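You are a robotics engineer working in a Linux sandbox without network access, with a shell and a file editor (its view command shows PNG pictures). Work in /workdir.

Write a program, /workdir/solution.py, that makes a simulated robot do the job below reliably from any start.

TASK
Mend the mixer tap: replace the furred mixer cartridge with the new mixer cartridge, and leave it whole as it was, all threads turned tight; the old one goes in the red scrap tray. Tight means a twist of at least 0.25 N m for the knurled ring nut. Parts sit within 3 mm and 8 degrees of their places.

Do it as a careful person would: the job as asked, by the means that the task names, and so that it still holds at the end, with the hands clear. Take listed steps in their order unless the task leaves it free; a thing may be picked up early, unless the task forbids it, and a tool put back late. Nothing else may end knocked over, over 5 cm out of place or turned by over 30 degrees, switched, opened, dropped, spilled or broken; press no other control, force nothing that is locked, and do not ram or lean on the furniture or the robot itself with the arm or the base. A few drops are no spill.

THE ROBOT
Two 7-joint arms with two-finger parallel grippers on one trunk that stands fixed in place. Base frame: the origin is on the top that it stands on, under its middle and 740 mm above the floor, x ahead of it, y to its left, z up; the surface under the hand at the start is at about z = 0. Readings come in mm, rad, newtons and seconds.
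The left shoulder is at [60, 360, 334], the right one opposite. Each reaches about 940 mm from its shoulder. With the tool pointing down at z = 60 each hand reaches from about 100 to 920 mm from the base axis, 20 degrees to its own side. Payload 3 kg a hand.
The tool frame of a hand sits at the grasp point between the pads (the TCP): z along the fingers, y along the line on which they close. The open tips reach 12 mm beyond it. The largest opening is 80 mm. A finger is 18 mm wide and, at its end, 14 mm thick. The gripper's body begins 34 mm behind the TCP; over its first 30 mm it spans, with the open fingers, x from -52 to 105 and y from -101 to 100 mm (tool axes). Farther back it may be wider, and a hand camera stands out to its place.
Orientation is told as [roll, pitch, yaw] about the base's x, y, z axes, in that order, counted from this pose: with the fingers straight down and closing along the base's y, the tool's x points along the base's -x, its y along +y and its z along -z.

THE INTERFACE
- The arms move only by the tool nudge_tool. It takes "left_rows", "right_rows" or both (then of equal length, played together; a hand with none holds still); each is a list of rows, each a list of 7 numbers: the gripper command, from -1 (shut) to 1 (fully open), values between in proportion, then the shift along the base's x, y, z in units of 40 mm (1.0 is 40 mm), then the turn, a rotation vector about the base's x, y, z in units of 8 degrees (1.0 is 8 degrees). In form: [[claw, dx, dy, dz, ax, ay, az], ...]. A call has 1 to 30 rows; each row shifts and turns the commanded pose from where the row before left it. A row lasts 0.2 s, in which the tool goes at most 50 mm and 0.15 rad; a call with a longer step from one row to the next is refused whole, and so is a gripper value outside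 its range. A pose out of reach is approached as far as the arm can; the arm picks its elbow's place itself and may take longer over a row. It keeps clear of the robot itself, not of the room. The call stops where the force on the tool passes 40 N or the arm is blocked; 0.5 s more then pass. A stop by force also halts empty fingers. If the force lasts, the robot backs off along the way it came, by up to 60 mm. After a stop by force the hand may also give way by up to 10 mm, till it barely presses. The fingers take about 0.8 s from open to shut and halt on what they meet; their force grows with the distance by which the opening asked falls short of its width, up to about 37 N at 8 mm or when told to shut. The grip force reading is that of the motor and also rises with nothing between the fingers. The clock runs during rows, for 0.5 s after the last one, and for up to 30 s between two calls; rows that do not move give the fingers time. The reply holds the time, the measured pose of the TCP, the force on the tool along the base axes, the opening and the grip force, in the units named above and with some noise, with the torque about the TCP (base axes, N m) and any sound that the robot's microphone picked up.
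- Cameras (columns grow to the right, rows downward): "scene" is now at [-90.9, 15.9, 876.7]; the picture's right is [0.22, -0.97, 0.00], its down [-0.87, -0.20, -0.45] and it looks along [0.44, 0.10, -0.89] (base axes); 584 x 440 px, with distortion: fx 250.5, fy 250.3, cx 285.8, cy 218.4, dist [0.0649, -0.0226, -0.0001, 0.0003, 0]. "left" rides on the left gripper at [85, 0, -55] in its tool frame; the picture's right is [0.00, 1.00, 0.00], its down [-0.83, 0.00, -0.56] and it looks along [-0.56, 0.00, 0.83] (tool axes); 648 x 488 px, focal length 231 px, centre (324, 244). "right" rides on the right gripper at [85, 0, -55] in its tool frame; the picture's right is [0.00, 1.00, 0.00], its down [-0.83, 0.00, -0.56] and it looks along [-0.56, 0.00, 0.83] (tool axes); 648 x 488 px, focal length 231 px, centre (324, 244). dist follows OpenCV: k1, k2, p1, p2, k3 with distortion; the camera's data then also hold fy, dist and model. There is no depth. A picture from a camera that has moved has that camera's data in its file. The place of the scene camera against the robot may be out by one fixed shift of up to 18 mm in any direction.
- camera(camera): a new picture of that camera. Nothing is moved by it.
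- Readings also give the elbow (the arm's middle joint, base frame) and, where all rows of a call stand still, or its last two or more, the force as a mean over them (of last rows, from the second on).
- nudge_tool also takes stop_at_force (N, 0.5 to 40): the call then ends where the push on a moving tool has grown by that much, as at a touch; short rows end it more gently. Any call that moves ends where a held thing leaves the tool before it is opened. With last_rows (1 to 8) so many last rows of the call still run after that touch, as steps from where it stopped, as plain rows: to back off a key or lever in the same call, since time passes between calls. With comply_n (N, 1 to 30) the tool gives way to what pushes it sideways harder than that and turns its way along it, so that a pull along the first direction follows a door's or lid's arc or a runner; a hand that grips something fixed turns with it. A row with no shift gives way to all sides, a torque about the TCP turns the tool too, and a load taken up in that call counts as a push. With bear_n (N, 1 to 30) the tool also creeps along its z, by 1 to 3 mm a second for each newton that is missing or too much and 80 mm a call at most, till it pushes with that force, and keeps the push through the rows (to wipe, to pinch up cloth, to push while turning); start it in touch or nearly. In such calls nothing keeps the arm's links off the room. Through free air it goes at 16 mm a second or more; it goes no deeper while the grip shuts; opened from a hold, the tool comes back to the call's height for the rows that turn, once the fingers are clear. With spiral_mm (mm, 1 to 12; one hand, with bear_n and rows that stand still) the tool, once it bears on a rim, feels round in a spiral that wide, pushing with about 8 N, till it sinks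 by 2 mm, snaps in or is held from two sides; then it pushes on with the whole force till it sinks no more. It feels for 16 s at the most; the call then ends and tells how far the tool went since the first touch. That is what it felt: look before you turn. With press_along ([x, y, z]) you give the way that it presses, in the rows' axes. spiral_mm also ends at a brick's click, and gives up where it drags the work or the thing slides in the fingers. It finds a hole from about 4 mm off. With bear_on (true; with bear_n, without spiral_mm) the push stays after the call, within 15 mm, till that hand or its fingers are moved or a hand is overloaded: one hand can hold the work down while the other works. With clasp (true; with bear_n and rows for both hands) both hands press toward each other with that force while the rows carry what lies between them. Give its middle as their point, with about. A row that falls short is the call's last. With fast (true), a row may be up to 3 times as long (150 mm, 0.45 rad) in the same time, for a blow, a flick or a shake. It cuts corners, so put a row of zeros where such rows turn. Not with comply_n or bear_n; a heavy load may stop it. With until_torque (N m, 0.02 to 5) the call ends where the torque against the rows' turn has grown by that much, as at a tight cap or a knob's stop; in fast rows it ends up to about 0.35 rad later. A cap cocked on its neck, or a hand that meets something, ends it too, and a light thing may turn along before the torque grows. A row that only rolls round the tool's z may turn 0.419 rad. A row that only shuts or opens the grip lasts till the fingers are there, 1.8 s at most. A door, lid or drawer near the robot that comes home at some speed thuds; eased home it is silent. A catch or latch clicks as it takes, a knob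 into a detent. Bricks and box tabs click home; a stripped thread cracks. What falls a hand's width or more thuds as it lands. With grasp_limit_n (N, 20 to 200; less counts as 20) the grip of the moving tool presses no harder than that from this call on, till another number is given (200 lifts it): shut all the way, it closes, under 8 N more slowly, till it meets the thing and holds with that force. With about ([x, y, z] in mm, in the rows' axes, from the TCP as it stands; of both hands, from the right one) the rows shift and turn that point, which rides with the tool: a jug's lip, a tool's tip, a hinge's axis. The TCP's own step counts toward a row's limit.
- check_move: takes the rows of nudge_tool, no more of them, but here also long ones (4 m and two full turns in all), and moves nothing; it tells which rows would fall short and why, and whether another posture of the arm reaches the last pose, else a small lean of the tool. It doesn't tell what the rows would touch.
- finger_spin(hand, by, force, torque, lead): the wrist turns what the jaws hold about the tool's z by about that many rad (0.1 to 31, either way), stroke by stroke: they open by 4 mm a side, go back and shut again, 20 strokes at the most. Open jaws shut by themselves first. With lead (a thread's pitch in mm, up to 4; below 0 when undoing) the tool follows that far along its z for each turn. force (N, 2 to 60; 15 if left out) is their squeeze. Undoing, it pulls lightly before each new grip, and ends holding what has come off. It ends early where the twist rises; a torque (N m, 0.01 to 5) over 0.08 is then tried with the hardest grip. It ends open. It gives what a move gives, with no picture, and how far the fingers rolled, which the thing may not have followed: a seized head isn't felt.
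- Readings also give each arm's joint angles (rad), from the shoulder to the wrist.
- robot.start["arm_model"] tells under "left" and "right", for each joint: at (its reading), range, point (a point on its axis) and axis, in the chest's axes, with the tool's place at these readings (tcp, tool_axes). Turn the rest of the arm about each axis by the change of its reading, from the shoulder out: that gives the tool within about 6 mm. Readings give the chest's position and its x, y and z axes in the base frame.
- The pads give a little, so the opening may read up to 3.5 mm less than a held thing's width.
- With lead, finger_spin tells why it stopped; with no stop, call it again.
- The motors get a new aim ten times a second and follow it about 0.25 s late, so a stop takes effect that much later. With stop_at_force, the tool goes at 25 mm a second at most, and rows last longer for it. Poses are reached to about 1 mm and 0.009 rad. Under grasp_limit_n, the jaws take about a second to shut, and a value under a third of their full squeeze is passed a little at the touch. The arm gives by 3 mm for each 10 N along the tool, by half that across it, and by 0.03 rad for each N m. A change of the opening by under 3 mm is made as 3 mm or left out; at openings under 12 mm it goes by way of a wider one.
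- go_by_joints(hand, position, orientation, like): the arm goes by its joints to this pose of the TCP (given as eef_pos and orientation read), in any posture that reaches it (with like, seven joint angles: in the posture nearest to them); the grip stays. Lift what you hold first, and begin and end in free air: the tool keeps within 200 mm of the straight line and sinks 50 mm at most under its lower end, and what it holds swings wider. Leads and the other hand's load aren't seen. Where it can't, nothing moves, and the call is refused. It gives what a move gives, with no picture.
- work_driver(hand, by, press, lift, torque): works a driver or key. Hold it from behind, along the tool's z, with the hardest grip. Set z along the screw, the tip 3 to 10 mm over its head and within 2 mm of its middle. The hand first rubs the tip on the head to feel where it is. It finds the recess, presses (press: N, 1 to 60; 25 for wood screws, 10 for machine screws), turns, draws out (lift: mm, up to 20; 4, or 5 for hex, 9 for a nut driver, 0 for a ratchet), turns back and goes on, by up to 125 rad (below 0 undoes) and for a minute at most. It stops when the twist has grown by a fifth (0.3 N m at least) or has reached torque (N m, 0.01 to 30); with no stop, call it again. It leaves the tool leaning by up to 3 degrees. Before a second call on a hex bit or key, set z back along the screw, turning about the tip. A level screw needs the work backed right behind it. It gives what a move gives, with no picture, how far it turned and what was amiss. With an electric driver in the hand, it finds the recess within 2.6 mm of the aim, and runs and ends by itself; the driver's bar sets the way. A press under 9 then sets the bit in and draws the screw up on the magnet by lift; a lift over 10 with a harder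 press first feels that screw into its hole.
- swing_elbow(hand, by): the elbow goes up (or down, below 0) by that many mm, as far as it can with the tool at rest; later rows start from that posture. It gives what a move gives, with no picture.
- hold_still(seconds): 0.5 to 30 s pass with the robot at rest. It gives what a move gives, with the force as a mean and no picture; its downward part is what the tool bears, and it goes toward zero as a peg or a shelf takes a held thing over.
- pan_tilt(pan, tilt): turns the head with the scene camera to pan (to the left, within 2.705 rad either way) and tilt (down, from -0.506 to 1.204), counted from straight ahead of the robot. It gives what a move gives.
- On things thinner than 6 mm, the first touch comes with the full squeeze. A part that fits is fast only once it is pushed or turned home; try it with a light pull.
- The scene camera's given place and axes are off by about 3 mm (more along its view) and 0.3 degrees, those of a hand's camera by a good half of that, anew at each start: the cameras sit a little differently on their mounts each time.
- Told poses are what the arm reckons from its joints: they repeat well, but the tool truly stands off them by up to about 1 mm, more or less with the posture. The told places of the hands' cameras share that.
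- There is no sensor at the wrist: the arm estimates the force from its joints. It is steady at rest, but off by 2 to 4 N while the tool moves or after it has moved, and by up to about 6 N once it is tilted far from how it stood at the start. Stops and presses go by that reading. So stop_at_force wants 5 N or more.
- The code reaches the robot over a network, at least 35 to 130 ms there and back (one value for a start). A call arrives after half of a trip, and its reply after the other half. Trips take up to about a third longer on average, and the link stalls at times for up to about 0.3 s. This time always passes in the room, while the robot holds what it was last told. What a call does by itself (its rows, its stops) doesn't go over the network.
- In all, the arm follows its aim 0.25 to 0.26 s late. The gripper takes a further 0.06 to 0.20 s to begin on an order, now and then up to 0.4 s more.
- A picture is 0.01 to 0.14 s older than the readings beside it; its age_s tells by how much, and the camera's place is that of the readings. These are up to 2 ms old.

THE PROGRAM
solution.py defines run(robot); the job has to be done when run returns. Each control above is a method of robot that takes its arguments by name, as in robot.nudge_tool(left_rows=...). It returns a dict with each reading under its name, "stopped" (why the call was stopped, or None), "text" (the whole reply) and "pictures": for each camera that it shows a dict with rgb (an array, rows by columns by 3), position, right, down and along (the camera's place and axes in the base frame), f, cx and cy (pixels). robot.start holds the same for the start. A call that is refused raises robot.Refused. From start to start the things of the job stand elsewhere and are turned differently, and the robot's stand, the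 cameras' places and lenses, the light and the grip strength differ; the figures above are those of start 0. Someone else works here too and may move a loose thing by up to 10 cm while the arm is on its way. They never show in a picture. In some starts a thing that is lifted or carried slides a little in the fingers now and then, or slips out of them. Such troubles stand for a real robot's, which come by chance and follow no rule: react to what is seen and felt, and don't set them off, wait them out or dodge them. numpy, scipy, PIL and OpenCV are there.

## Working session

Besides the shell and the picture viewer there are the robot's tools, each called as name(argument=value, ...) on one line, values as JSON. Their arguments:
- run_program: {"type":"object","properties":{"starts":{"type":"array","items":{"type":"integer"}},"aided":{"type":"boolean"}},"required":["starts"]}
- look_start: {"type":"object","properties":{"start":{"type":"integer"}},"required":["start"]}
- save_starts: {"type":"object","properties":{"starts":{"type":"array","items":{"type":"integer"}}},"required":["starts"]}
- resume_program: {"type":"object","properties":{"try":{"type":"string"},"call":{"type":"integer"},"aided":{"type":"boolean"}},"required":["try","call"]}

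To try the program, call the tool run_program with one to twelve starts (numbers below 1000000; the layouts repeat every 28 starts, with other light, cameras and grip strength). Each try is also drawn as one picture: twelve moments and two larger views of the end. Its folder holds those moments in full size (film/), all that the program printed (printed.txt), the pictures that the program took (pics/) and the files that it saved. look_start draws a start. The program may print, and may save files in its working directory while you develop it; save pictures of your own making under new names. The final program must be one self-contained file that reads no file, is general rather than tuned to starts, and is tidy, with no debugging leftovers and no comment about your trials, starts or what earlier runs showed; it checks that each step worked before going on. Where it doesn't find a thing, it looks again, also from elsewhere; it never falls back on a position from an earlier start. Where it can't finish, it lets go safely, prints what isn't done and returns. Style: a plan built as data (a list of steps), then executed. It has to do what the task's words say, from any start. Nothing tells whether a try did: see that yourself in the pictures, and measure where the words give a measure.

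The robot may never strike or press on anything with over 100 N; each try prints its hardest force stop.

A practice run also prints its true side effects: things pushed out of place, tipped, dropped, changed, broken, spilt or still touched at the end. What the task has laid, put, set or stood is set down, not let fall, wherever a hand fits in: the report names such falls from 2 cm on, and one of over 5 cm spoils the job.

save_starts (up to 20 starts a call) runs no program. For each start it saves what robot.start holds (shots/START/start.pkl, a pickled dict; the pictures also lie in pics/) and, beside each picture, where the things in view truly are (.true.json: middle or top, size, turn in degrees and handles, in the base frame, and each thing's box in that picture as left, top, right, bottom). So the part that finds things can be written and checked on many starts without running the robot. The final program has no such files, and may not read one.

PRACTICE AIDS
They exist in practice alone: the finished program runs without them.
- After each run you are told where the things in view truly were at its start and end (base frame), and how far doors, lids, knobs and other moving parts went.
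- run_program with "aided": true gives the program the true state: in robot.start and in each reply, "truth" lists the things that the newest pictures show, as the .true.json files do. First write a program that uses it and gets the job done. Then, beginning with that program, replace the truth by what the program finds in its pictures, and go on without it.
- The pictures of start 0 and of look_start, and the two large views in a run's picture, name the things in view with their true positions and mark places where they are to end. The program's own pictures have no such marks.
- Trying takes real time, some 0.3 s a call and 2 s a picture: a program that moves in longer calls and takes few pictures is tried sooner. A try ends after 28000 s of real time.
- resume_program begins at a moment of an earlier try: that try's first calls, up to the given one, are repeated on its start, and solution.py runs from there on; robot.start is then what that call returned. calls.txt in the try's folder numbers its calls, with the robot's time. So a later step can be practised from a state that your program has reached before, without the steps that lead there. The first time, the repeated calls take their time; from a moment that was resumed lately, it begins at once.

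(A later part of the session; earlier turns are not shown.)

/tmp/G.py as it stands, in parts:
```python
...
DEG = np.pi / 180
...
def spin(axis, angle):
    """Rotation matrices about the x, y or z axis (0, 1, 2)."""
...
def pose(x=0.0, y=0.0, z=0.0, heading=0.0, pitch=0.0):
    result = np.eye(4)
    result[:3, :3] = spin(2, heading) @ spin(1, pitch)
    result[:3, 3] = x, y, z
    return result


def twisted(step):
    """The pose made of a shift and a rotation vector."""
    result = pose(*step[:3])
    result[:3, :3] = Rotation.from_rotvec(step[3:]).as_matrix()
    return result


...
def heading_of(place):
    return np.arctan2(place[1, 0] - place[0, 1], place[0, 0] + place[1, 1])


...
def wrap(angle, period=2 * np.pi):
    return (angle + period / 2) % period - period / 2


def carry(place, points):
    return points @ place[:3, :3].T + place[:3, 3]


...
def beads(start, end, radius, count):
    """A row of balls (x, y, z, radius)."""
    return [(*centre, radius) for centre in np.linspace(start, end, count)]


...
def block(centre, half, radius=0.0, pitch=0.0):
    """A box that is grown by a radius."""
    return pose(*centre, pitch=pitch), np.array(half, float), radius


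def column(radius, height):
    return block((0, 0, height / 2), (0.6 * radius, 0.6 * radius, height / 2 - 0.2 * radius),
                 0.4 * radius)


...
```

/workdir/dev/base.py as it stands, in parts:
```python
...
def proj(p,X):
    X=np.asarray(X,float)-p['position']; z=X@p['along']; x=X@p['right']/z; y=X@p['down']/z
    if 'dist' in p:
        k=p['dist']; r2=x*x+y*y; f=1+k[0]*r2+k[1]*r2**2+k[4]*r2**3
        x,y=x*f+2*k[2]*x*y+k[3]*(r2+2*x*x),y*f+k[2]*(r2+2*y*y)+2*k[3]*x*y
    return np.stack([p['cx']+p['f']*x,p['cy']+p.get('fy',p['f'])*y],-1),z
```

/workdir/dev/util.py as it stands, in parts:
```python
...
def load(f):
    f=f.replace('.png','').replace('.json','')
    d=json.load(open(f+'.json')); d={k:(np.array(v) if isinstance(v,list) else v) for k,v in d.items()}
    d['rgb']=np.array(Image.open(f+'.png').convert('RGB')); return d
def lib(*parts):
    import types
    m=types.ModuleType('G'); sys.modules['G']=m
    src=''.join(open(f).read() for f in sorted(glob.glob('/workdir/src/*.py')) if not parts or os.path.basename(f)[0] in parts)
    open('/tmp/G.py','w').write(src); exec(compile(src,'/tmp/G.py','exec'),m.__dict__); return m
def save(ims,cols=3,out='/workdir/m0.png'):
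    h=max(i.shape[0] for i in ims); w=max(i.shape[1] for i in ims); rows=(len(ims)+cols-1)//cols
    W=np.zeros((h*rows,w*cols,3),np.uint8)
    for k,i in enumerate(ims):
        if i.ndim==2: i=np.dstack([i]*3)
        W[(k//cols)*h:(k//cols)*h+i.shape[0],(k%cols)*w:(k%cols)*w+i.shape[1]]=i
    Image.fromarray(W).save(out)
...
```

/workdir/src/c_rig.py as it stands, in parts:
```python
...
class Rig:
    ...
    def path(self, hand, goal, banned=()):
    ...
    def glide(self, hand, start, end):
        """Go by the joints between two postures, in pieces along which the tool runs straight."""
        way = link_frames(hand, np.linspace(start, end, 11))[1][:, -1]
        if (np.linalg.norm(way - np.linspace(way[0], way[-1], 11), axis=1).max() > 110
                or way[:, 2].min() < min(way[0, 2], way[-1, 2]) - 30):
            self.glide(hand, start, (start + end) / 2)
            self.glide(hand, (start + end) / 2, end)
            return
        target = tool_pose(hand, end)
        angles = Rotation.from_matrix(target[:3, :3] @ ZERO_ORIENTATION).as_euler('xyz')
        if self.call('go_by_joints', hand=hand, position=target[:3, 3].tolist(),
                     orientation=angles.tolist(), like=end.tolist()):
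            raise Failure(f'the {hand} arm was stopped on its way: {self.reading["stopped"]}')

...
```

View /workdir/m0.png

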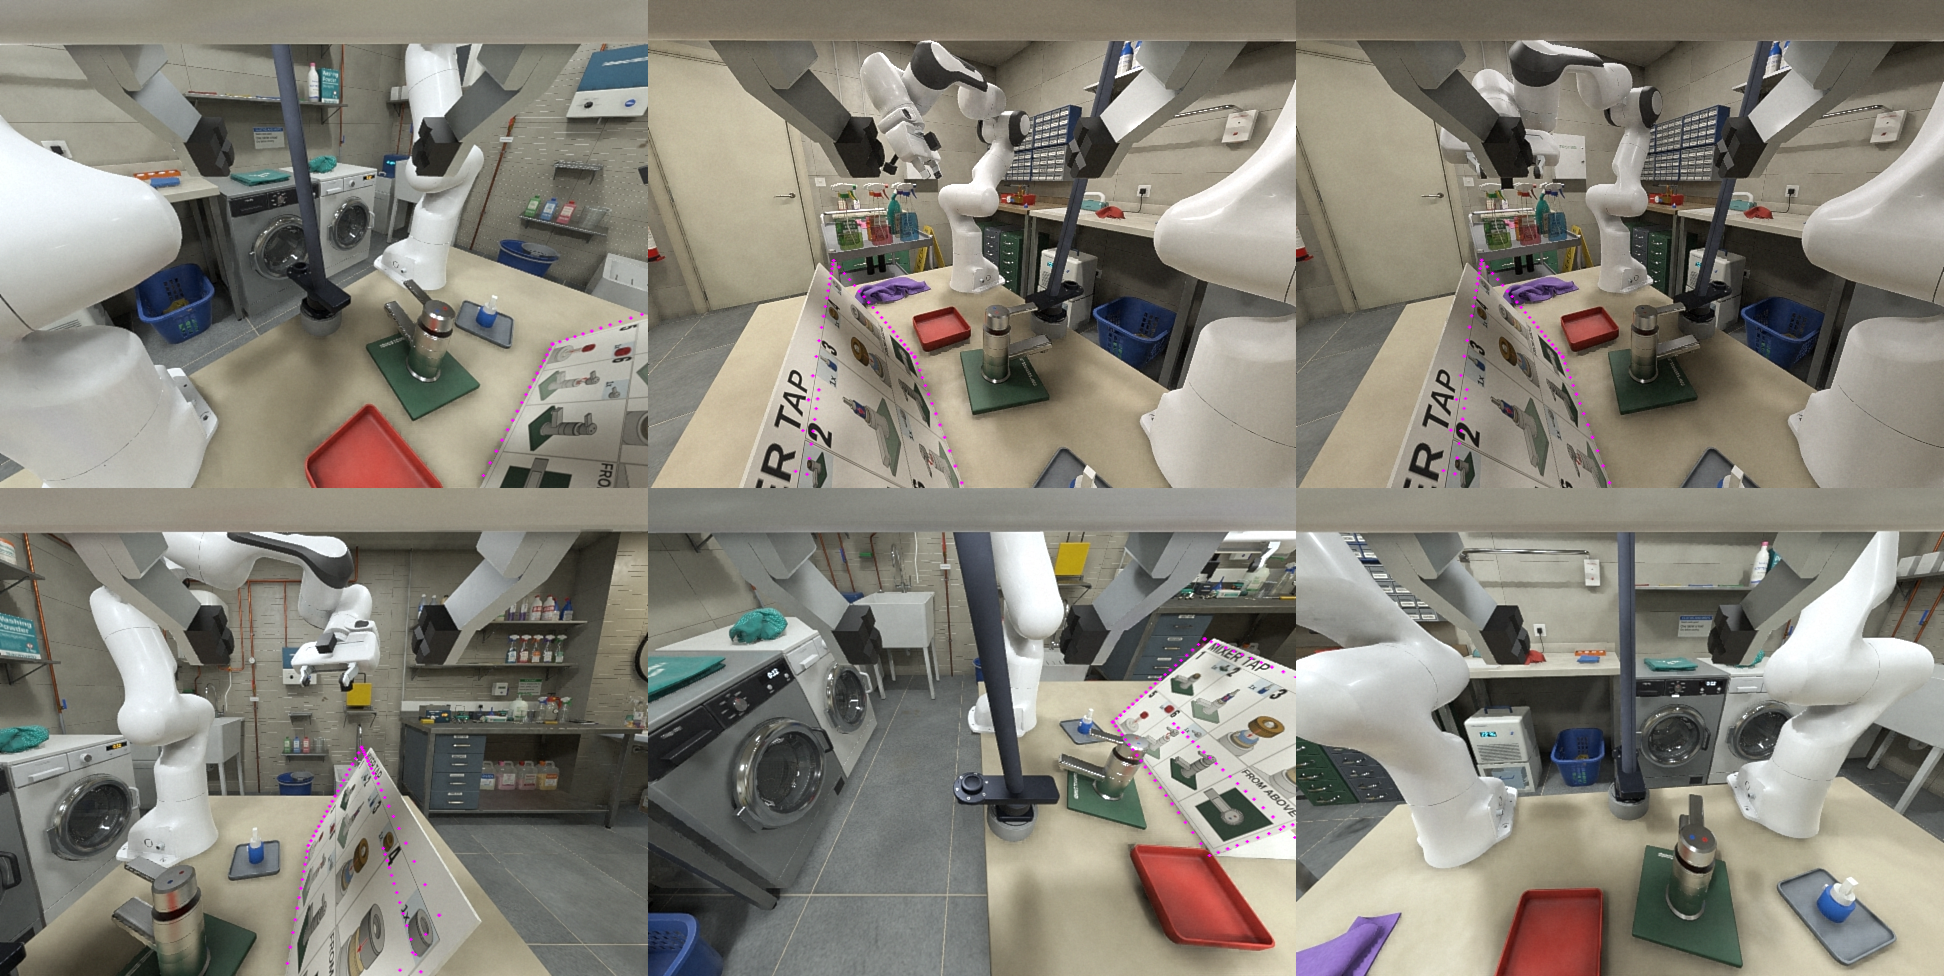

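```bash
cd /workdir; python3 - <<'EOF'
import sys; sys.path.insert(0,'dev')
from util import *; from base import proj
G=lib('a')
ims=[]
for f,L in [('runs/019_start8/pics/011_scene',(467,87,-80)),('runs/019_start1/pics/010_scene',(458,183,-80)),('runs/011_start9/pics/012_right',(467,129,-93)),('shots/17/pics/000_scene',(193,10,0))]:
    if not os.path.exists(f+'.json'): f=sorted(glob.glob(os.path.dirname(f)+'/*scene.png'))[-1]
    if '17' in f:
        t=[t for t in json.load(open('shots/22/pics/000_scene.true.json'))['things'] if 'leaf' in t['name']]; print(t); f='shots/22/pics/000_scene'
        if t: L=(*t[0]['centre'][:2],t[0]['yaw'])
    L=G.pose(L[0],L[1],0,np.radians(L[2]-90))
    p=load(f); v,u=np.mgrid[330:-30:-.5,-240:240:.5]
    X=np.stack([95-v*np.sin(np.radians(30)),u,v*np.cos(np.radians(30))+1],-1)
    px,z=proj(p,G.carry(L,X)); im=cv2.remap(p['rgb'],px[...,0].astype('f4'),px[...,1].astype('f4'),cv2.INTER_CUBIC)
    for a in range(-200,201,50): cv2.line(im,((a+240)*2,0),((a+240)*2,720),(255,0,255),1); cv2.putText(im,str(a),((a+240)*2,715),0,.5,(255,0,255))
    for a in range(0,301,50): cv2.line(im,(0,(330-a)*2),(960,(330-a)*2),(255,0,255),1); cv2.putText(im,str(a),(0,(330-a)*2),0,.5,(255,0,255))
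    ims.append(im)
save(ims,2)
EOF
```

```text
[{'name': 'leaflet', 'centre': [193.0, 10.0, 133.0], 'size': [420.0, 193.0, 265.0], 'yaw': 82.0, 'tilt': 0, 'foot_top_z': [0.0, 265.0], 'box': [208, 260, 380, 345]}]
```

View /workdir/m0.png

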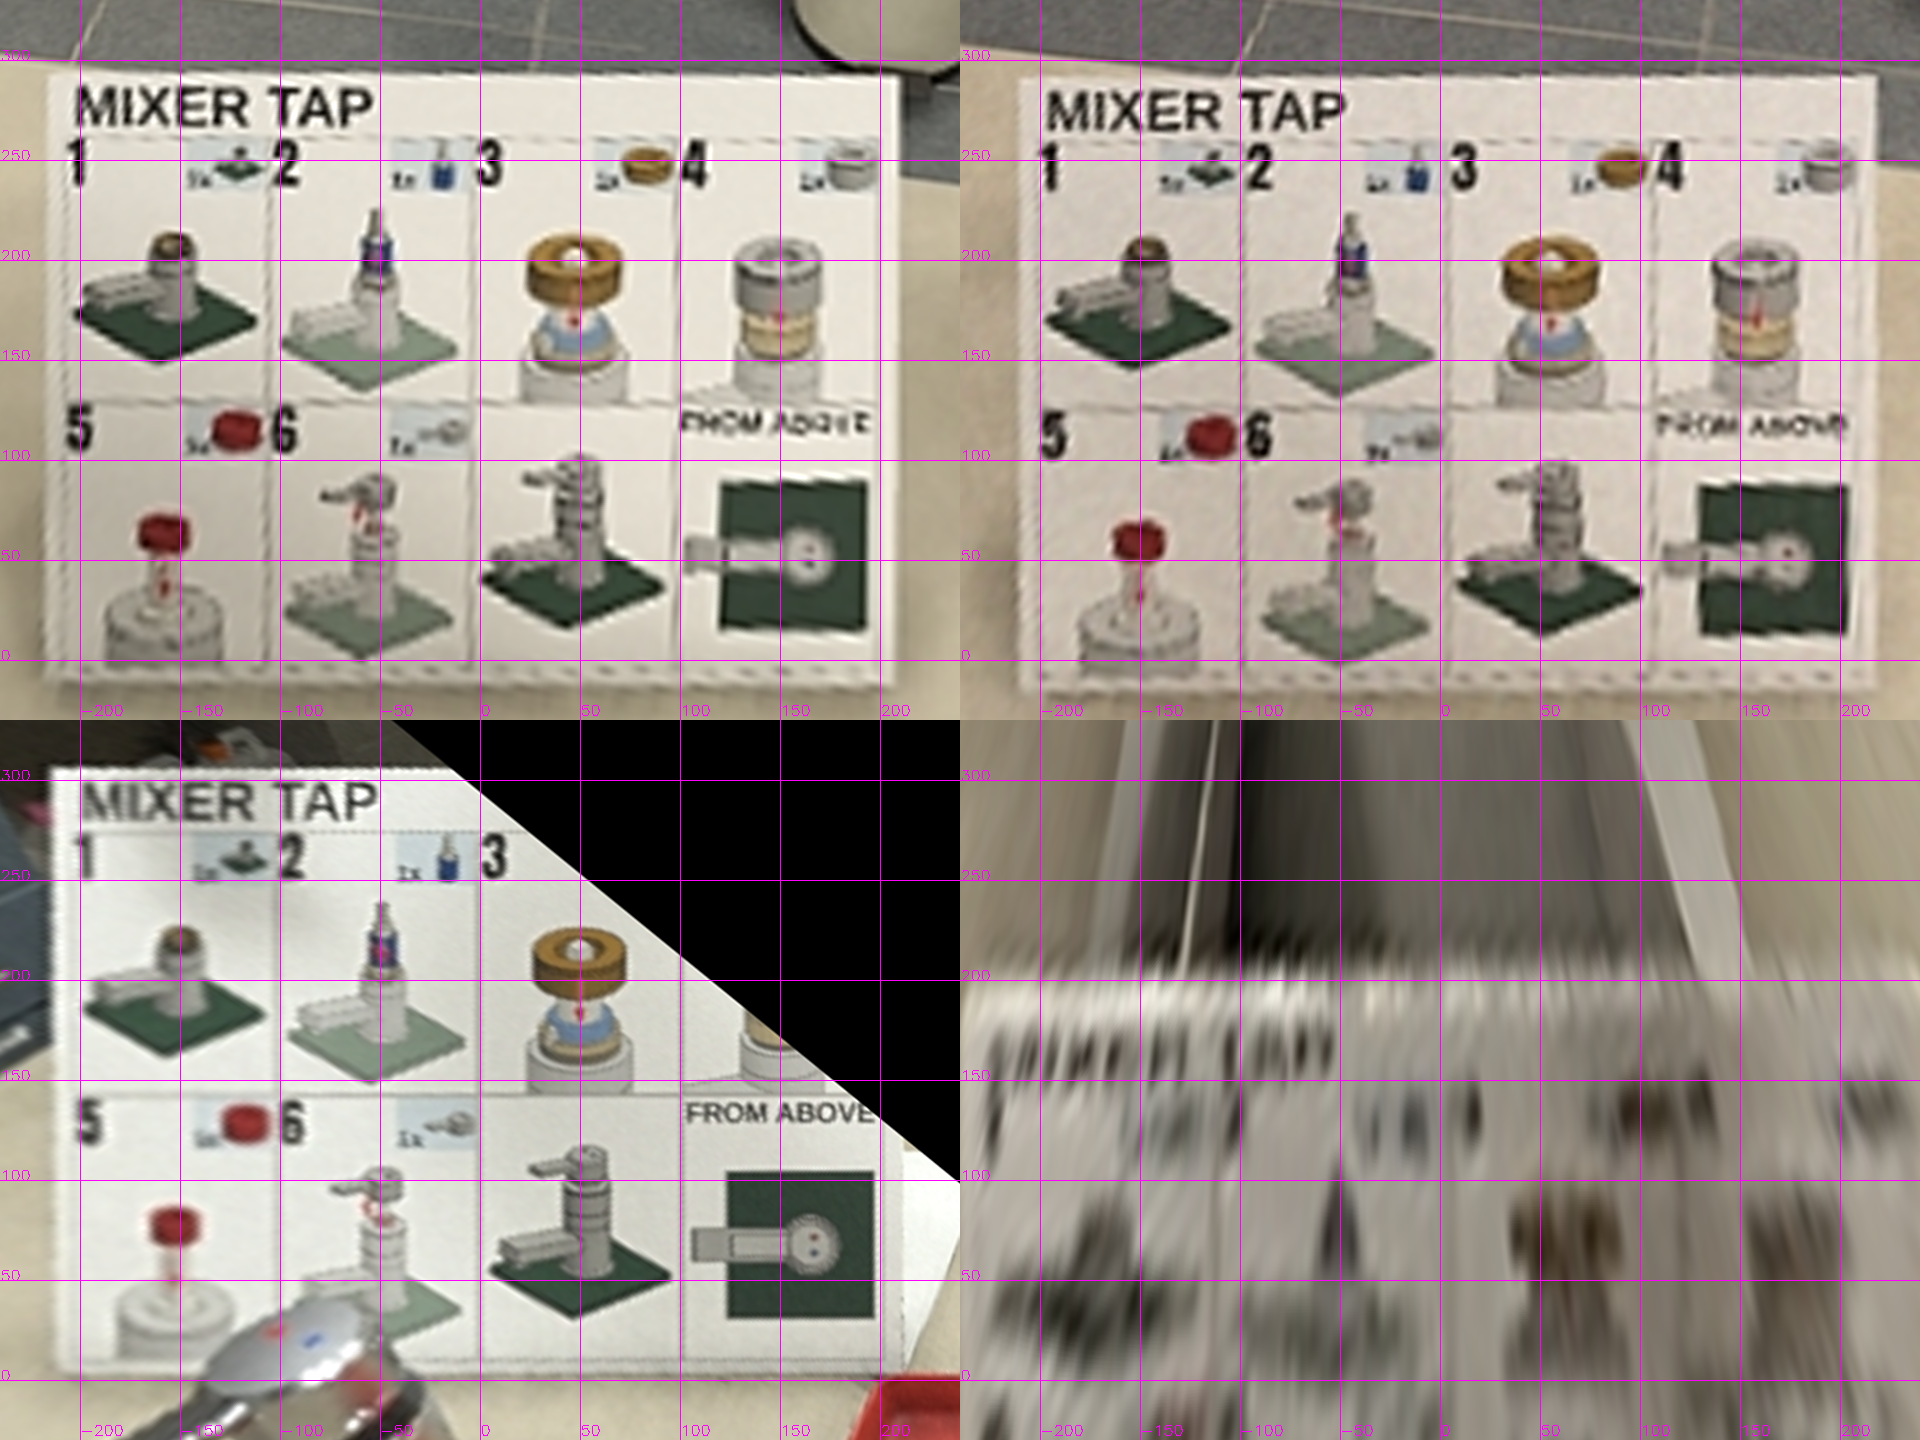

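```bash
cd /workdir; python3 - <<'EOF'
import sys; sys.path.insert(0,'dev')
from util import *; from base import proj
G=lib('a')
np.set_printoptions(precision=2,suppress=True,linewidth=200)
S={}
for s in range(28):
  th={}
  for c in ['scene','left','right']:
    for t in json.load(open(f'shots/{s}/pics/000_{c}.true.json'))['things']:
        if 'centre' in t: th[t['name']]=t
  p=load(f'shots/{s}/pics/000_scene'); Lg=np.log(p['rgb']+8.)
  def samp(X):
    px,z=proj(p,X); px=px.round().astype(int); ok=(px>=0).all(1)&(px[:,0]<584)&(px[:,1]<440); v=Lg[px[ok,1],px[ok,0]]
    return np.median(np.c_[v[:,0]-v[:,1],v[:,2]-v[:,1],np.exp(v[:,1])-8],0)
  T=th['chrome shroud']; T=G.pose(*T['centre'][:2],0,np.radians(T['yaw']-90))
  a=np.linspace(0,6.28,60)
  row={'green':samp(G.carry(T,np.array([(x,y,10) for x in range(-40,70,10) for y in (-55,55)]))),'table':samp(G.carry(T,np.c_[120*np.cos(a),120*np.sin(a),0*a])),'floor':np.median((lambda v:np.c_[v[:,0]-v[:,1],v[:,2]-v[:,1],np.exp(v[:,1])-8])(Lg[400:,:].reshape(-1,3)),0)}
  if 'leaflet' in th and th['leaflet']['centre'][0]>300:
    T=th['leaflet']; T=G.pose(*T['centre'][:2],0,np.radians(T['yaw']-90)); row['white']=samp(G.carry(T,np.array([(95-v*.5,u,v*.866) for u in range(-190,190,20) for v in (120,150,240)])))
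  if 'red scrap tray' in th:
    T=th['red scrap tray']; row['red']=samp(np.array([(T['centre'][0]+x,T['centre'][1]+y,4) for x in (-20,0,20) for y in (-20,0,20)]))
  for k,v in row.items(): S.setdefault(k,[]).append(v); S.setdefault(k+'-table',[]).append(np.r_[(v-row['table'])[:2],v[2]/row['table'][2]])
for k,v in S.items(): v=np.array(v); print(k,len(v),v.min(0),np.median(v,0),v.max(0))
# hand cameras: palm colour and table
for c in ('left','right'):
  V=np.array([np.median(np.log(load(f'shots/{s}/pics/000_{c}')['rgb'][465:,100:550]+8.).reshape(-1,3),0) for s in range(28)]); v=np.c_[V[:,0]-V[:,1],V[:,2]-V[:,1],np.exp(V[:,1])-8]; print(c,v.min(0),np.median(v,0),v.max(0))
print(set((load(f'shots/{s}/pics/000_left')['rgb'].shape,float(load(f'shots/{s}/pics/000_left')['f']),'dist' in load(f'shots/{s}/pics/000_left')) for s in range(28)))
for f,pts in [('runs/012_start9/pics/143_right',{'blue':(330,255),'lug':(324,252),'stem':(324,345),'greytray':(324,200)}),('runs/006_start9/pics/029_right',{'ring':(324,325),'ringtop':(340,345)}),('runs/009_start9/pics/097_right',{'nut':(324,280),'nuttop':(365,335),'table':(150,100)}),('runs/006_start9/pics/015_right',{'reddot':(346,375),'bluedot':(304,375),'shadow':(550,200),'table':(200,80)}),('runs/009_start9/pics/126_right',{'old':(340,260),'oldstem':(324,350),'tray':(280,220)})]:
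  Lg=np.log(load(f)['rgb']+8.)
  for k,(x,y) in pts.items(): v=Lg[y-1:y+2,x-1:x+2].mean((0,1)); print(k,np.array([v[0]-v[1],v[2]-v[1],np.exp(v[1])-8]))
EOF
```

```text
green 28 [-0.24 -0.28 49.5 ] [-0.18 -0.2  78.5 ] [ -0.1   -0.12 133.  ]
green-table 28 [-0.31 -0.03  0.49] [-0.27 -0.01  0.56] [-0.17  0.03  0.7 ]
table 28 [ 0.04 -0.27 99.  ] [  0.09  -0.19 137.  ] [  0.17  -0.13 201.  ]
table-table 28 [0. 0. 1.] [0. 0. 1.] [0. 0. 1.]
floor 28 [-0.04 -0.14 82.  ] [  0.02  -0.05 109.  ] [  0.1    0.02 149.  ]
floor-table 28 [-0.08  0.1   0.62] [-0.07  0.13  0.77] [-0.04  0.15  1.2 ]
white 23 [  0.    -0.16 116.  ] [  0.06  -0.1  147.  ] [  0.13  -0.02 206.  ]
white-table 23 [-0.05  0.07  0.86] [-0.04  0.09  1.03] [-0.03  0.11  1.33]
red 6 [ 0.75 -0.2  52.  ] [ 0.85 -0.14 63.5 ] [ 0.9  -0.08 97.  ]
red-table 6 [0.69 0.03 0.4 ] [0.74 0.05 0.46] [0.79 0.08 0.54]
left [ -0.07  -0.11 133.  ] [  0.03  -0.06 167.  ] [  0.1    0.04 207.  ]
right [ -0.04  -0.1  136.  ] [  0.04  -0.06 172.5 ] [  0.09  -0.   217.  ]
{((488, 648, 3), 231.0, False)}
blue [-0.22  0.26 85.27]
lug [  0.    -0.06 110.21]
stem [  0.02  -0.14 111.88]
greytray [-0.07  0.03 71.99]
ring [ 0.93 -0.14 24.4 ]
ringtop [ 0.46 -0.12 24.42]
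nut [ 0.28 -0.91 78.99]
nuttop [ 0.24 -0.81 71.22]
table [  0.06  -0.18 124.77]
reddot [ 0.51 -0.09 32.31]
bluedot [-0.27  0.42 64.25]
shadow [  0.05  -0.18 113.99]
table [  0.02  -0.12 200.89]
old [ 0.11 -0.33 49.65]
oldstem [ 0.12 -0.33 78.1 ]
tray [ 0.57 -0.06 98.88]
```

```bash
cd /workdir; cat > src/b1_things.py <<'EOF'


# --------------------------------------------------------------------------------- things
# An edge is a row of four vectors: a point, the tangent and the normals of its two faces.

def unit(angle, slope=0.0):
    angle = np.asarray(angle, float)
    return np.stack([np.cos(angle) * np.cos(slope), np.sin(angle) * np.cos(slope),
                     np.sin(slope) + 0 * angle], -1)


def circle(radius, z, count=12, centre=(0, 0)):
    return radius * unit(np.arange(count) * 2 * np.pi / count) + (*centre, z)


def rim(radius, z, slopes=(0, 90), centre=(0, 0)):
    """A level circular edge between two faces whose normals have these slopes."""
    count = int(10 + 2.2 * radius)
    angles = np.arange(count) * 2 * np.pi / count
    return np.stack([circle(radius, z, count, centre), unit(angles + np.pi / 2)]
                    + [unit(angles, slope * DEG) for slope in slopes], 1)


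def ridge(start, end, normals, spacing=2.5):
    """A straight edge."""
    along = np.subtract(end, start)
    count = int(np.linalg.norm(along) / spacing) + 1
    points = start + along * (np.arange(count)[:, None] + 0.5) / count
    return np.array([[point, along / np.linalg.norm(along), *normals] for point in points])


def square(half, z, slopes=(0, 90), corner=0.5, spacing=2.5):
    """The level edges of a square, without its corners."""
    side = ridge((half, corner - half, z), (half, half - corner, z),
                 [unit(0, slope * DEG) for slope in slopes], spacing)
    return np.concatenate([side @ spin(2, k * np.pi / 2).T for k in range(4)])


def wall(radius, low, high):
    """A cylinder's side: it shows an edge only where it is seen grazingly."""
    return np.concatenate([
        ridge(radius * unit(angle) + (0, 0, low), radius * unit(angle) + (0, 0, high),
              unit([angle - 6 * DEG, angle + 6 * DEG]), 3.5)
        for angle in np.arange(0, 360, 12) * DEG])


def post(half, low, high):
    """The upright edges of a square bar."""
    corner = ridge((half, half, low), (half, half, high), unit([0, np.pi / 2]))
    return np.concatenate([corner @ spin(2, k * np.pi / 2).T for k in range(4)])


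def plate_edges(half=75.0, thickness=10.0, rounding=2.0, centre=10.0):
    """The outline of the tap's plate, whose edges are rounded."""
    edges = np.concatenate([
        square(half - rounding * (1 - np.cos(slope * DEG)),
               (thickness - rounding if slope > 0 else rounding) + rounding * np.sin(slope * DEG),
               (slope - 7.5, slope + 7.5), corner=6, spacing=4)
        for slope in np.arange(-52.5, 90, 15)])
    edges[:, 0, 0] += centre
    return edges


def grid(xs, ys, z):
    return np.array([(x, y, z) for x in xs for y in ys], float)


def on_leaflet(*places):
    """Points of the leaflet's face, given across from its middle and up from its lower edge."""
    return np.array([(95 - up * np.sin(30 * DEG), across, up * np.cos(30 * DEG))
                     for across, up in places])


@dataclass
class Thing:
    """What a thing looks like and takes up; for a part also how it is held and where it sits."""
    blocks: list
    spots: list = field(default_factory=list)  # (colour, points); 'no' before it for any other
    edges: np.ndarray = None
    period: float = 2 * np.pi  # the turn after which it looks the same; 0 if it is round
    balls: list = None
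    width: float = 0.0
    grip_height: float = 0.0
    seat: float = 0.0  # the height of its underside on the tap


CARTRIDGE = dict(
    blocks=[column(20, 42), column(8, 79)], balls=beads((0, 0, 16), (0, 0, 40), 23, 2),
    width=10, grip_height=67, seat=75)
CARTRIDGE_EDGES = np.concatenate([
    rim(17.5, 0, (0, -90)), rim(17.3, 37.5), wall(17.5, 3, 35), rim(12, 52), wall(12, 40, 51),
    square(5, 79), post(5, 54, 78)])
STAND = [block((10, 0, 5), (75, 75, 5)), column(28, 105), block((70, 0, 65), (50, 17, 18))]
THINGS = {
    'tap': Thing(STAND, edges=plate_edges(), spots=[
        ('green', grid(range(-55, 80, 22), (-64, -48, 48, 64), 10)),
        ('no green', np.concatenate([grid(range(-55, 80, 26), (-88, 88), 5),
                                     grid((-78, 98), range(-60, 61, 24), 5)])),
        ('no green', grid(range(40, 81, 10), (-6, 6), 75)),
        ('no table', grid(range(85, 116, 10), (-6, 6), 75))]),
    'scrap tray': Thing([block((0, 0, 15), (65, 65, 15))], period=np.pi / 2, spots=[
        ('red', square(55, 25, spacing=20)[:, 0]), ('red', circle(25, 4)),
        ('no red', square(78, 30, spacing=20)[:, 0])]),
    'leaflet': Thing(
        [block((19, 0, 132), (3, 210, 153), pitch=-30 * DEG),
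         block((-76, 0, 120), (3, 210, 122), pitch=9 * DEG), block((-10, 0, 60), (50, 210, 60))],
        spots=[('green', on_leaflet((-160, 172), (-125, 183), (48, 40), (75, 52), (138, 92),
                                    (160, 93), (185, 92), (138, 42), (160, 41), (185, 42))),
               ('red', on_leaflet((-153, 77), (-117, 128))),
               ('brass', on_leaflet((35, 203), (65, 203))),
               ('white', on_leaflet((30, 290), (100, 290), (170, 290), (-185, 230), (-118, 225),
                                    (-80, 215), (-12, 215), (112, 225), (115, 170), (-190, 85),
                                    (-118, 80), (-15, 80), (15, 120), (88, 110), (150, 15)))]),
    'old cartridge': Thing(edges=CARTRIDGE_EDGES, period=np.pi / 2, **CARTRIDGE),
    'new cartridge': Thing(edges=CARTRIDGE_EDGES, **CARTRIDGE, spots=[
        ('blue', np.concatenate([circle(13, z, 6) for z in (6, 16, 26)])),
        ('no blue', circle(32, 18))]),
    'lever': Thing([column(24, 38), block((50, 0, 29), (30, 14, 8))], seat=132),
    'ring': Thing([column(12, 10)], seat=127),
    'shroud': Thing([column(28, 31)], seat=93),
    'nut': Thing([column(25, 18)], seat=99),
}
EOF
cat > src/b2_vision.py <<'EOF'


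# --------------------------------------------------------------------------------- vision

def ramp(values, low, high):
    return np.clip((values - low) / (high - low), 0, 1)


class View:
    """One picture with its camera's pose, as maps of colours and edges."""

    def __init__(self, picture, mount, whites=None):
        self.told = pose(*picture['position'])
        self.told[:3, :3] = np.column_stack([picture[key] for key in ('right', 'down', 'along')])
        self.frame = self.told @ mount
        self.focal = np.array([picture['f'], picture.get('fy', picture['f'])])
        self.centre = np.array([picture['cx'], picture['cy']]) - 0.5
        self.distortion = picture.get('dist')
        self.light = np.log(np.asarray(picture['rgb'], np.float32) + 8)
        self.size = np.array(self.light.shape[1::-1])
        # The robot's own white shell sets the white balance: the palm fills a hand picture's foot.
        shell = (self.light[-20:].reshape(-1, 3) if whites is None
                 else self.sample(self.light, self.project(whites)))
        self.light -= np.median(shell, 0)
        self.cache = {}

    def project(self, points, frame=None):
        frame = self.frame if frame is None else frame
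        local = (points - frame[:3, 3]) @ frame[:3, :3]
        flat = np.clip(local[..., :2] / np.maximum(local[..., 2:], 1e-3), -30, 30)
        if self.distortion is not None:
            k1, k2, p1, p2, k3 = self.distortion
            x, y = flat[..., :1], flat[..., 1:]
            r2 = np.minimum(x * x + y * y, 2.5)
            flat = (flat * (1 + r2 * (k1 + r2 * (k2 + r2 * k3)) + 2 * (p1 * y + p2 * x))
                    + r2 * (p2, p1))
        return flat * self.focal + self.centre

    def shows(self, pixels):
        return ((pixels > 1) & (pixels < self.size - 2)).all(-1)

    def sample(self, image, pixels):
        columns, rows = np.moveaxis(np.clip(np.rint(pixels), 0, self.size - 1).astype(int), -1, 0)
        return image[rows, columns]

    def smooth_sample(self, image, pixels):
        return map_coordinates(image, np.moveaxis(pixels[..., ::-1], -1, 0), order=1, mode='nearest')

    def layer(self, name, blur=0.0):
        """A map of how much each pixel has a colour, or (complex) of the edges' directions."""
        if (name, blur) not in self.cache:
            if blur:
                sharp = self.layer(name)
                channels = sharp.view(np.float32).reshape(*sharp.shape, -1)
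                blurred = cv2.GaussianBlur(channels, (0, 0), blur)
                self.cache[name, blur] = blurred.view(sharp.dtype).reshape(sharp.shape)
            else:
                self.cache[name, blur] = self.edge_map() if name == 'edges' else self.colour(name)
        return self.cache[name, blur]

    def colour(self, name):
        if name.startswith('no '):
            return 1 - self.layer(name[3:])
        red, green, blue = np.moveaxis(cv2.GaussianBlur(self.light, (0, 0), 0.7), -1, 0)
        warm, cold = red - green, blue - green
        return {
            'green': ramp(-warm, 0.08, 0.16) * ramp(-cold, -0.08, 0.02),
            'red': ramp(warm, 0.25, 0.45) * ramp(cold, -0.5, -0.35) * ramp(-cold, -0.35, -0.2),
            'blue': ramp(cold, 0.2, 0.4) * ramp(-warm, 0.0, 0.12),
            'brass': ramp(-cold, 0.3, 0.5) * ramp(-warm, -0.6, -0.45),
            'white': ramp(-np.hypot(warm, cold), -0.13, -0.07) * ramp(green, -0.7, -0.4),
            'table': (ramp(-np.hypot(warm - 0.05, cold + 0.14), -0.12, -0.08)
                      * ramp(green, -1.0, -0.7)),
        }[name].astype(np.float32)

    def edge_map(self):
        soft = cv2.GaussianBlur(self.light, (0, 0), 0.8)
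        slope = (cv2.Sobel(soft, -1, 1, 0) + 1j * cv2.Sobel(soft, -1, 0, 1)) / 8
        strength = (np.abs(slope) ** 2).mean(-1)
        return ((slope ** 2).mean(-1) / (strength + 0.02 ** 2)).astype(np.complex64)

    def outline(self, edges, place):
        """The points of a thing's edges that face the camera, their pixels and pixel normals."""
        eye = carry(np.linalg.inv(place), self.frame[:3, 3]) - edges[:, 0]
        first, second = ((edges[:, k] * eye).sum(1) > 0 for k in (2, 3))
        sharp = (edges[:, 2] * edges[:, 3]).sum(1) < 0.9
        edges = edges[(first != second) | (first & sharp)]
        pixels = self.project(carry(place, edges[:, 0]))
        along = self.project(carry(place, edges[:, 0] + edges[:, 1])) - pixels
        normals = along[:, ::-1] * (1, -1) / (np.linalg.norm(along, axis=1, keepdims=True) + 1e-9)
        shown = self.shows(pixels)
        return edges[shown], pixels[shown], normals[shown]

    def edge_matches(self, edges, place, reach, inside=None):
        """Where, within `reach` pixels across each edge, the picture has an edge; and how clear."""
        edges, pixels, normals = self.outline(edges, place)
        offsets = np.arange(-reach - 1, reach + 1.1, 0.5)
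        probes = pixels[:, None] + offsets[:, None] * normals[:, None]
        sideways = (normals[:, ::-1] * (1, -1))[:, None]
        profile = np.stack([np.mean([self.smooth_sample(channel, probes + k * sideways)
                                     for k in (-1, 0, 1)], 0)
                            for channel in np.moveaxis(np.exp(self.light / 2), -1, 0)], -1)
        rise = np.linalg.norm(profile[:, 2:] - profile[:, :-2], axis=-1)
        rise /= profile[:, 1:-1].mean((1, 2))[:, None]
        offsets, probes = offsets[1:-1], probes[:, 1:-1]
        appeal = rise * np.exp(-(offsets / (1.5 * reach)) ** 2)
        if inside:
            before, after = (self.smooth_sample(self.layer(inside), probes + k * normals[:, None])
                             for k in (-3, 3))
            appeal *= np.abs(before - after) > 0.6
        appeal[:, 1:-1] *= (rise[:, 1:-1] >= rise[:, 2:]) & (rise[:, 1:-1] > rise[:, :-2])
        rows, best = np.arange(len(edges)), appeal[:, 1:-1].argmax(1) + 1
        low, peak, high = (rise[rows, best + k] for k in (-1, 0, 1))
        shift = offsets[best] + 0.25 * np.clip((high - low) / (2 * peak - low - high + 1e-9), -1, 1)
        clear = ramp(appeal[rows, best], 0.02, 0.07)
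        return edges[:, 0], pixels + shift[:, None] * normals, normals, clear


def fit_edges(views, edges, place, freedom, reaches=(5, 3, 2, 1.5), inside=None, mount=None):
    """Move a thing's pose till its edges lie on those of the pictures.

    `freedom` is how far each shift and turn in the thing's axes may be off; `mount` is the same
    for the camera's seat, which is then corrected too. Returns the pose, the camera's correction
    and the share of the edges that were found.
    """
    spread = np.r_[freedom, np.zeros(6) if mount is None else mount]
    free, values = spread > 0, np.zeros(12)

    def misses(guess, matches):
        values[free] = guess * spread[free]
        moved, seat = place @ twisted(values[:6]), twisted(values[6:])
        return np.concatenate([
            ((view.project(carry(moved, points), frame @ seat) - found) * normals).sum(1)
            for view, frame, (points, found, normals, _) in zip(views, frames, matches)])

    frames, guess = [view.frame for view in views], np.zeros(free.sum())
    for reach in reaches:
        matches = [view.edge_matches(edges, place @ twisted(values[:6]), reach, inside)
                   for view in views]
        clear = np.concatenate([match[3] for match in matches])
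        if clear.sum() < 8:
            return place, np.eye(4), 0.0
        scale = reach / 4

        def residuals(trial):
            miss = misses(trial, matches) / scale
            return np.r_[np.sign(miss) * np.sqrt(clear * np.log1p(miss ** 2)), trial]

        guess = least_squares(residuals, guess, diff_step=None, max_nfev=12).x
        miss = misses(guess, matches)
        for view, frame in zip(views, frames):
            view.frame = frame @ twisted(values[6:])
    return place @ twisted(values[:6]), twisted(values[6:]), np.mean(clear * (np.abs(miss) < 0.8))


def likeness(view, thing, base, guesses, step, outline):
    """How well a thing matches a picture at each guess (x, y, heading); 1 is perfect."""
    def pixels_of(points):
        points = carry(base, points)
        turned = (points[:, 0] + 1j * points[:, 1]) * np.exp(1j * guesses[:, 2:])
        return view.project(np.stack([turned.real + guesses[:, :1], turned.imag + guesses[:, 1:2],
                                      points[:, 2] + 0 * turned.real], -1))

    depth = view.frame[2, 3] * 1.2
    blur = round(0.35 * step * view.focal[0] / depth, 1)
    scores = []
    for colour, points in thing.spots:
        pixels = pixels_of(points)
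        scores.append((view.sample(view.layer(colour, blur), pixels) * view.shows(pixels)).mean(1))
    if outline is not None:
        pixels = pixels_of(outline[:, 0])
        along = (pixels_of(outline[:, 0] + outline[:, 1]) - pixels) @ (1, 1j)
        direction = -np.conj(along) ** 2 / (np.abs(along) ** 2 + 1e-9)
        match = (view.sample(view.layer('edges', blur), pixels) * direction).real
        scores += [(match * view.shows(pixels)).mean(1) * 1.5] * 2
    return np.mean(scores, 0)


def search(views, thing, centre, extent, step, base=np.eye(4), edges=False, allowed=None):
    """The level pose within a square at which a thing best matches the pictures, and how well."""
    size = max(np.linalg.norm(half[:2]) + radius + np.linalg.norm(frame[:2, 3])
               for frame, half, radius in thing.blocks)
    turn = min(2 * step / size, 0.5) if thing.period else 0.0
    span = np.arange(-extent, extent + step / 2, step)
    headings = np.arange(0, thing.period, turn) if turn else [0.0]
    guesses = np.stack(np.meshgrid(centre[0] + span, centre[1] + span, headings), -1).reshape(-1, 3)
    if allowed is not None:
        guesses = guesses[allowed(guesses[:, :2])]
    outline = None
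    if edges:
        upward = carry(base, thing.edges[:, 2:]) - base[:3, 3]
        outline = thing.edges[upward[..., 2].max(1) > 0.5][::2]
    moves = np.unique(np.array(list(np.ndindex(3, 3, 3))) * (1, 1, turn > 0) - (1, 1, turn > 0), axis=0)
    for _ in range(4):
        scores = np.concatenate([
            np.mean([likeness(view, thing, base, chunk, step, outline) for view in views], 0)
            for chunk in np.array_split(guesses, len(guesses) // 20000 + 1)])
        order = np.argsort(-scores)[:150]
        (x, y, heading), score = guesses[order[0]], scores[order[0]]
        step, turn = step / 2, turn / 2
        guesses = (guesses[order, None] + moves * (step, step, turn)).reshape(-1, 3)
        guesses = np.unique(guesses.round(4), axis=0)
    return pose(x, y, 0, heading) @ base, score
EOF
cat > dev/t5.py <<'EOF'
import sys,time; sys.path.insert(0,'dev')
from util import *
G=lib('a','b')
np.set_printoptions(precision=2,suppress=True,linewidth=200)
ims=[]
W=np.array([(60,y,z) for y in (-360,360) for z in (120,160,200,240,280,320)],float)
for s in range(10):
    r=pickle.load(open(f'runs/019_start{s}/scene.pkl','rb')); th={}
    for c in ['scene','left','right']:
        for t in json.load(open(f'shots/{s}/pics/000_{c}.true.json'))['things']+r['truth']:
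            if 'centre' in t or 'top' in t: th[t['name']]=t
    v=G.View(r['pictures']['scene'],np.eye(4),W); out=[]
    for n,tn,step,base in [('tap','chrome shroud',16,np.eye(4)),('scrap tray','red scrap tray',20,np.eye(4)),('new cartridge','new mixer cartridge',10,G.pose(z=4)),('leaflet','leaflet',20,np.eye(4))]:
        t0=time.time(); th_=G.THINGS[n]
        if 'cart' in n: th_.period=0
        P,sc=G.search([v],th_,(200,0),560,step,base)
        T=th.get(tn); 
        e=np.r_[P[:2,3]-(T.get('centre') or T['top'])[:2],np.degrees(G.wrap(G.heading_of(P)-np.radians(T['yaw']-90),th_.period or 1e-9))] if T else np.r_[P[:2,3],np.degrees(G.heading_of(P))]
        out.append(f'{n[:5]} {e.round()} {sc:.2f} {time.time()-t0:.1f}s')
    print(s,' | '.join(out))
    if s in (0,4,8): ims+=[(np.dstack([v.layer('red')+v.layer('brass'),v.layer('green')+v.layer('brass'),v.layer('blue')]).clip(0,1)*255).astype('u1'),(np.dstack([v.layer('table'),v.layer('table')*.5+v.layer('white')*.5,v.layer('white')])*255).astype('u1')]
save(ims,2)
EOF
python3 dev/t5.py
```

```text
0 tap [14. -2. -1.] 0.97 3.1s | scrap [ 7. -4.  2.] 1.00 0.5s | new c [  4. -18.   0.] 0.85 0.2s | leafl [ 6. -3.  0.] 0.99 1.6s
1 tap [ -7.  -4. -10.] 0.89 2.9s | scrap [-18.  -4.   4.] 1.00 0.4s | new c [-15. -16.   0.] 0.86 0.2s | leafl [-16. -10.   1.] 1.00 1.6s
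2 tap [14.  1. -1.] 0.97 2.6s | scrap [ 5. -3.  5.] 1.00 0.4s | new c [  7. -13.  -0.] 0.87 0.2s | leafl [ 6. -2.  0.] 1.00 1.6s
3 tap [18.  9.  7.] 0.95 2.6s | scrap [ 6.  6. -0.] 1.00 0.5s | new c [  4. -12.   0.] 0.85 0.2s | leafl [12. -2. -2.] 0.98 1.7s
4 tap [-7. 17. -0.] 0.90 2.8s | scrap [-4. 14.  2.] 1.00 0.4s | new c [ 748. -314.   -0.] 0.80 0.2s | leafl [-182.   80.  -40.] 0.87 1.6s
5 tap [23.  0.  0.] 0.96 2.8s | scrap [12. -0.  1.] 1.00 0.4s | new c [ 14. -15.   0.] 0.84 0.2s | leafl [18. -3. -1.] 0.99 1.6s
6 tap [12.  2. -1.] 0.95 2.3s | scrap [ 6. -8.  0.] 1.00 0.3s | new c [ 8. -9.  0.] 0.87 0.1s | leafl [10. -6. -1.] 1.00 1.2s
7 tap [-1.  1. -1.] 0.92 2.2s | scrap [-14.   4.  -1.] 1.00 0.3s | new c [-12. -10.  -0.] 0.83 0.1s | leafl [-12.  -2.   0.] 0.98 1.4s
8 tap [-9.  1.  2.] 0.99 2.3s | scrap [-14.  -3.   2.] 1.00 0.4s | new c [-17.  -4.  -0.] 0.84 0.2s | leafl [-14.   3.  -1.] 1.00 1.5s
9 tap [ 12. -10.  13.] 0.91 2.8s | scrap [ -8. -16.  -2.] 1.00 0.4s | new c [ -5. -18.  -0.] 0.75 0.2s | leafl [ -2. -12.   0.] 0.97 1.4s
```

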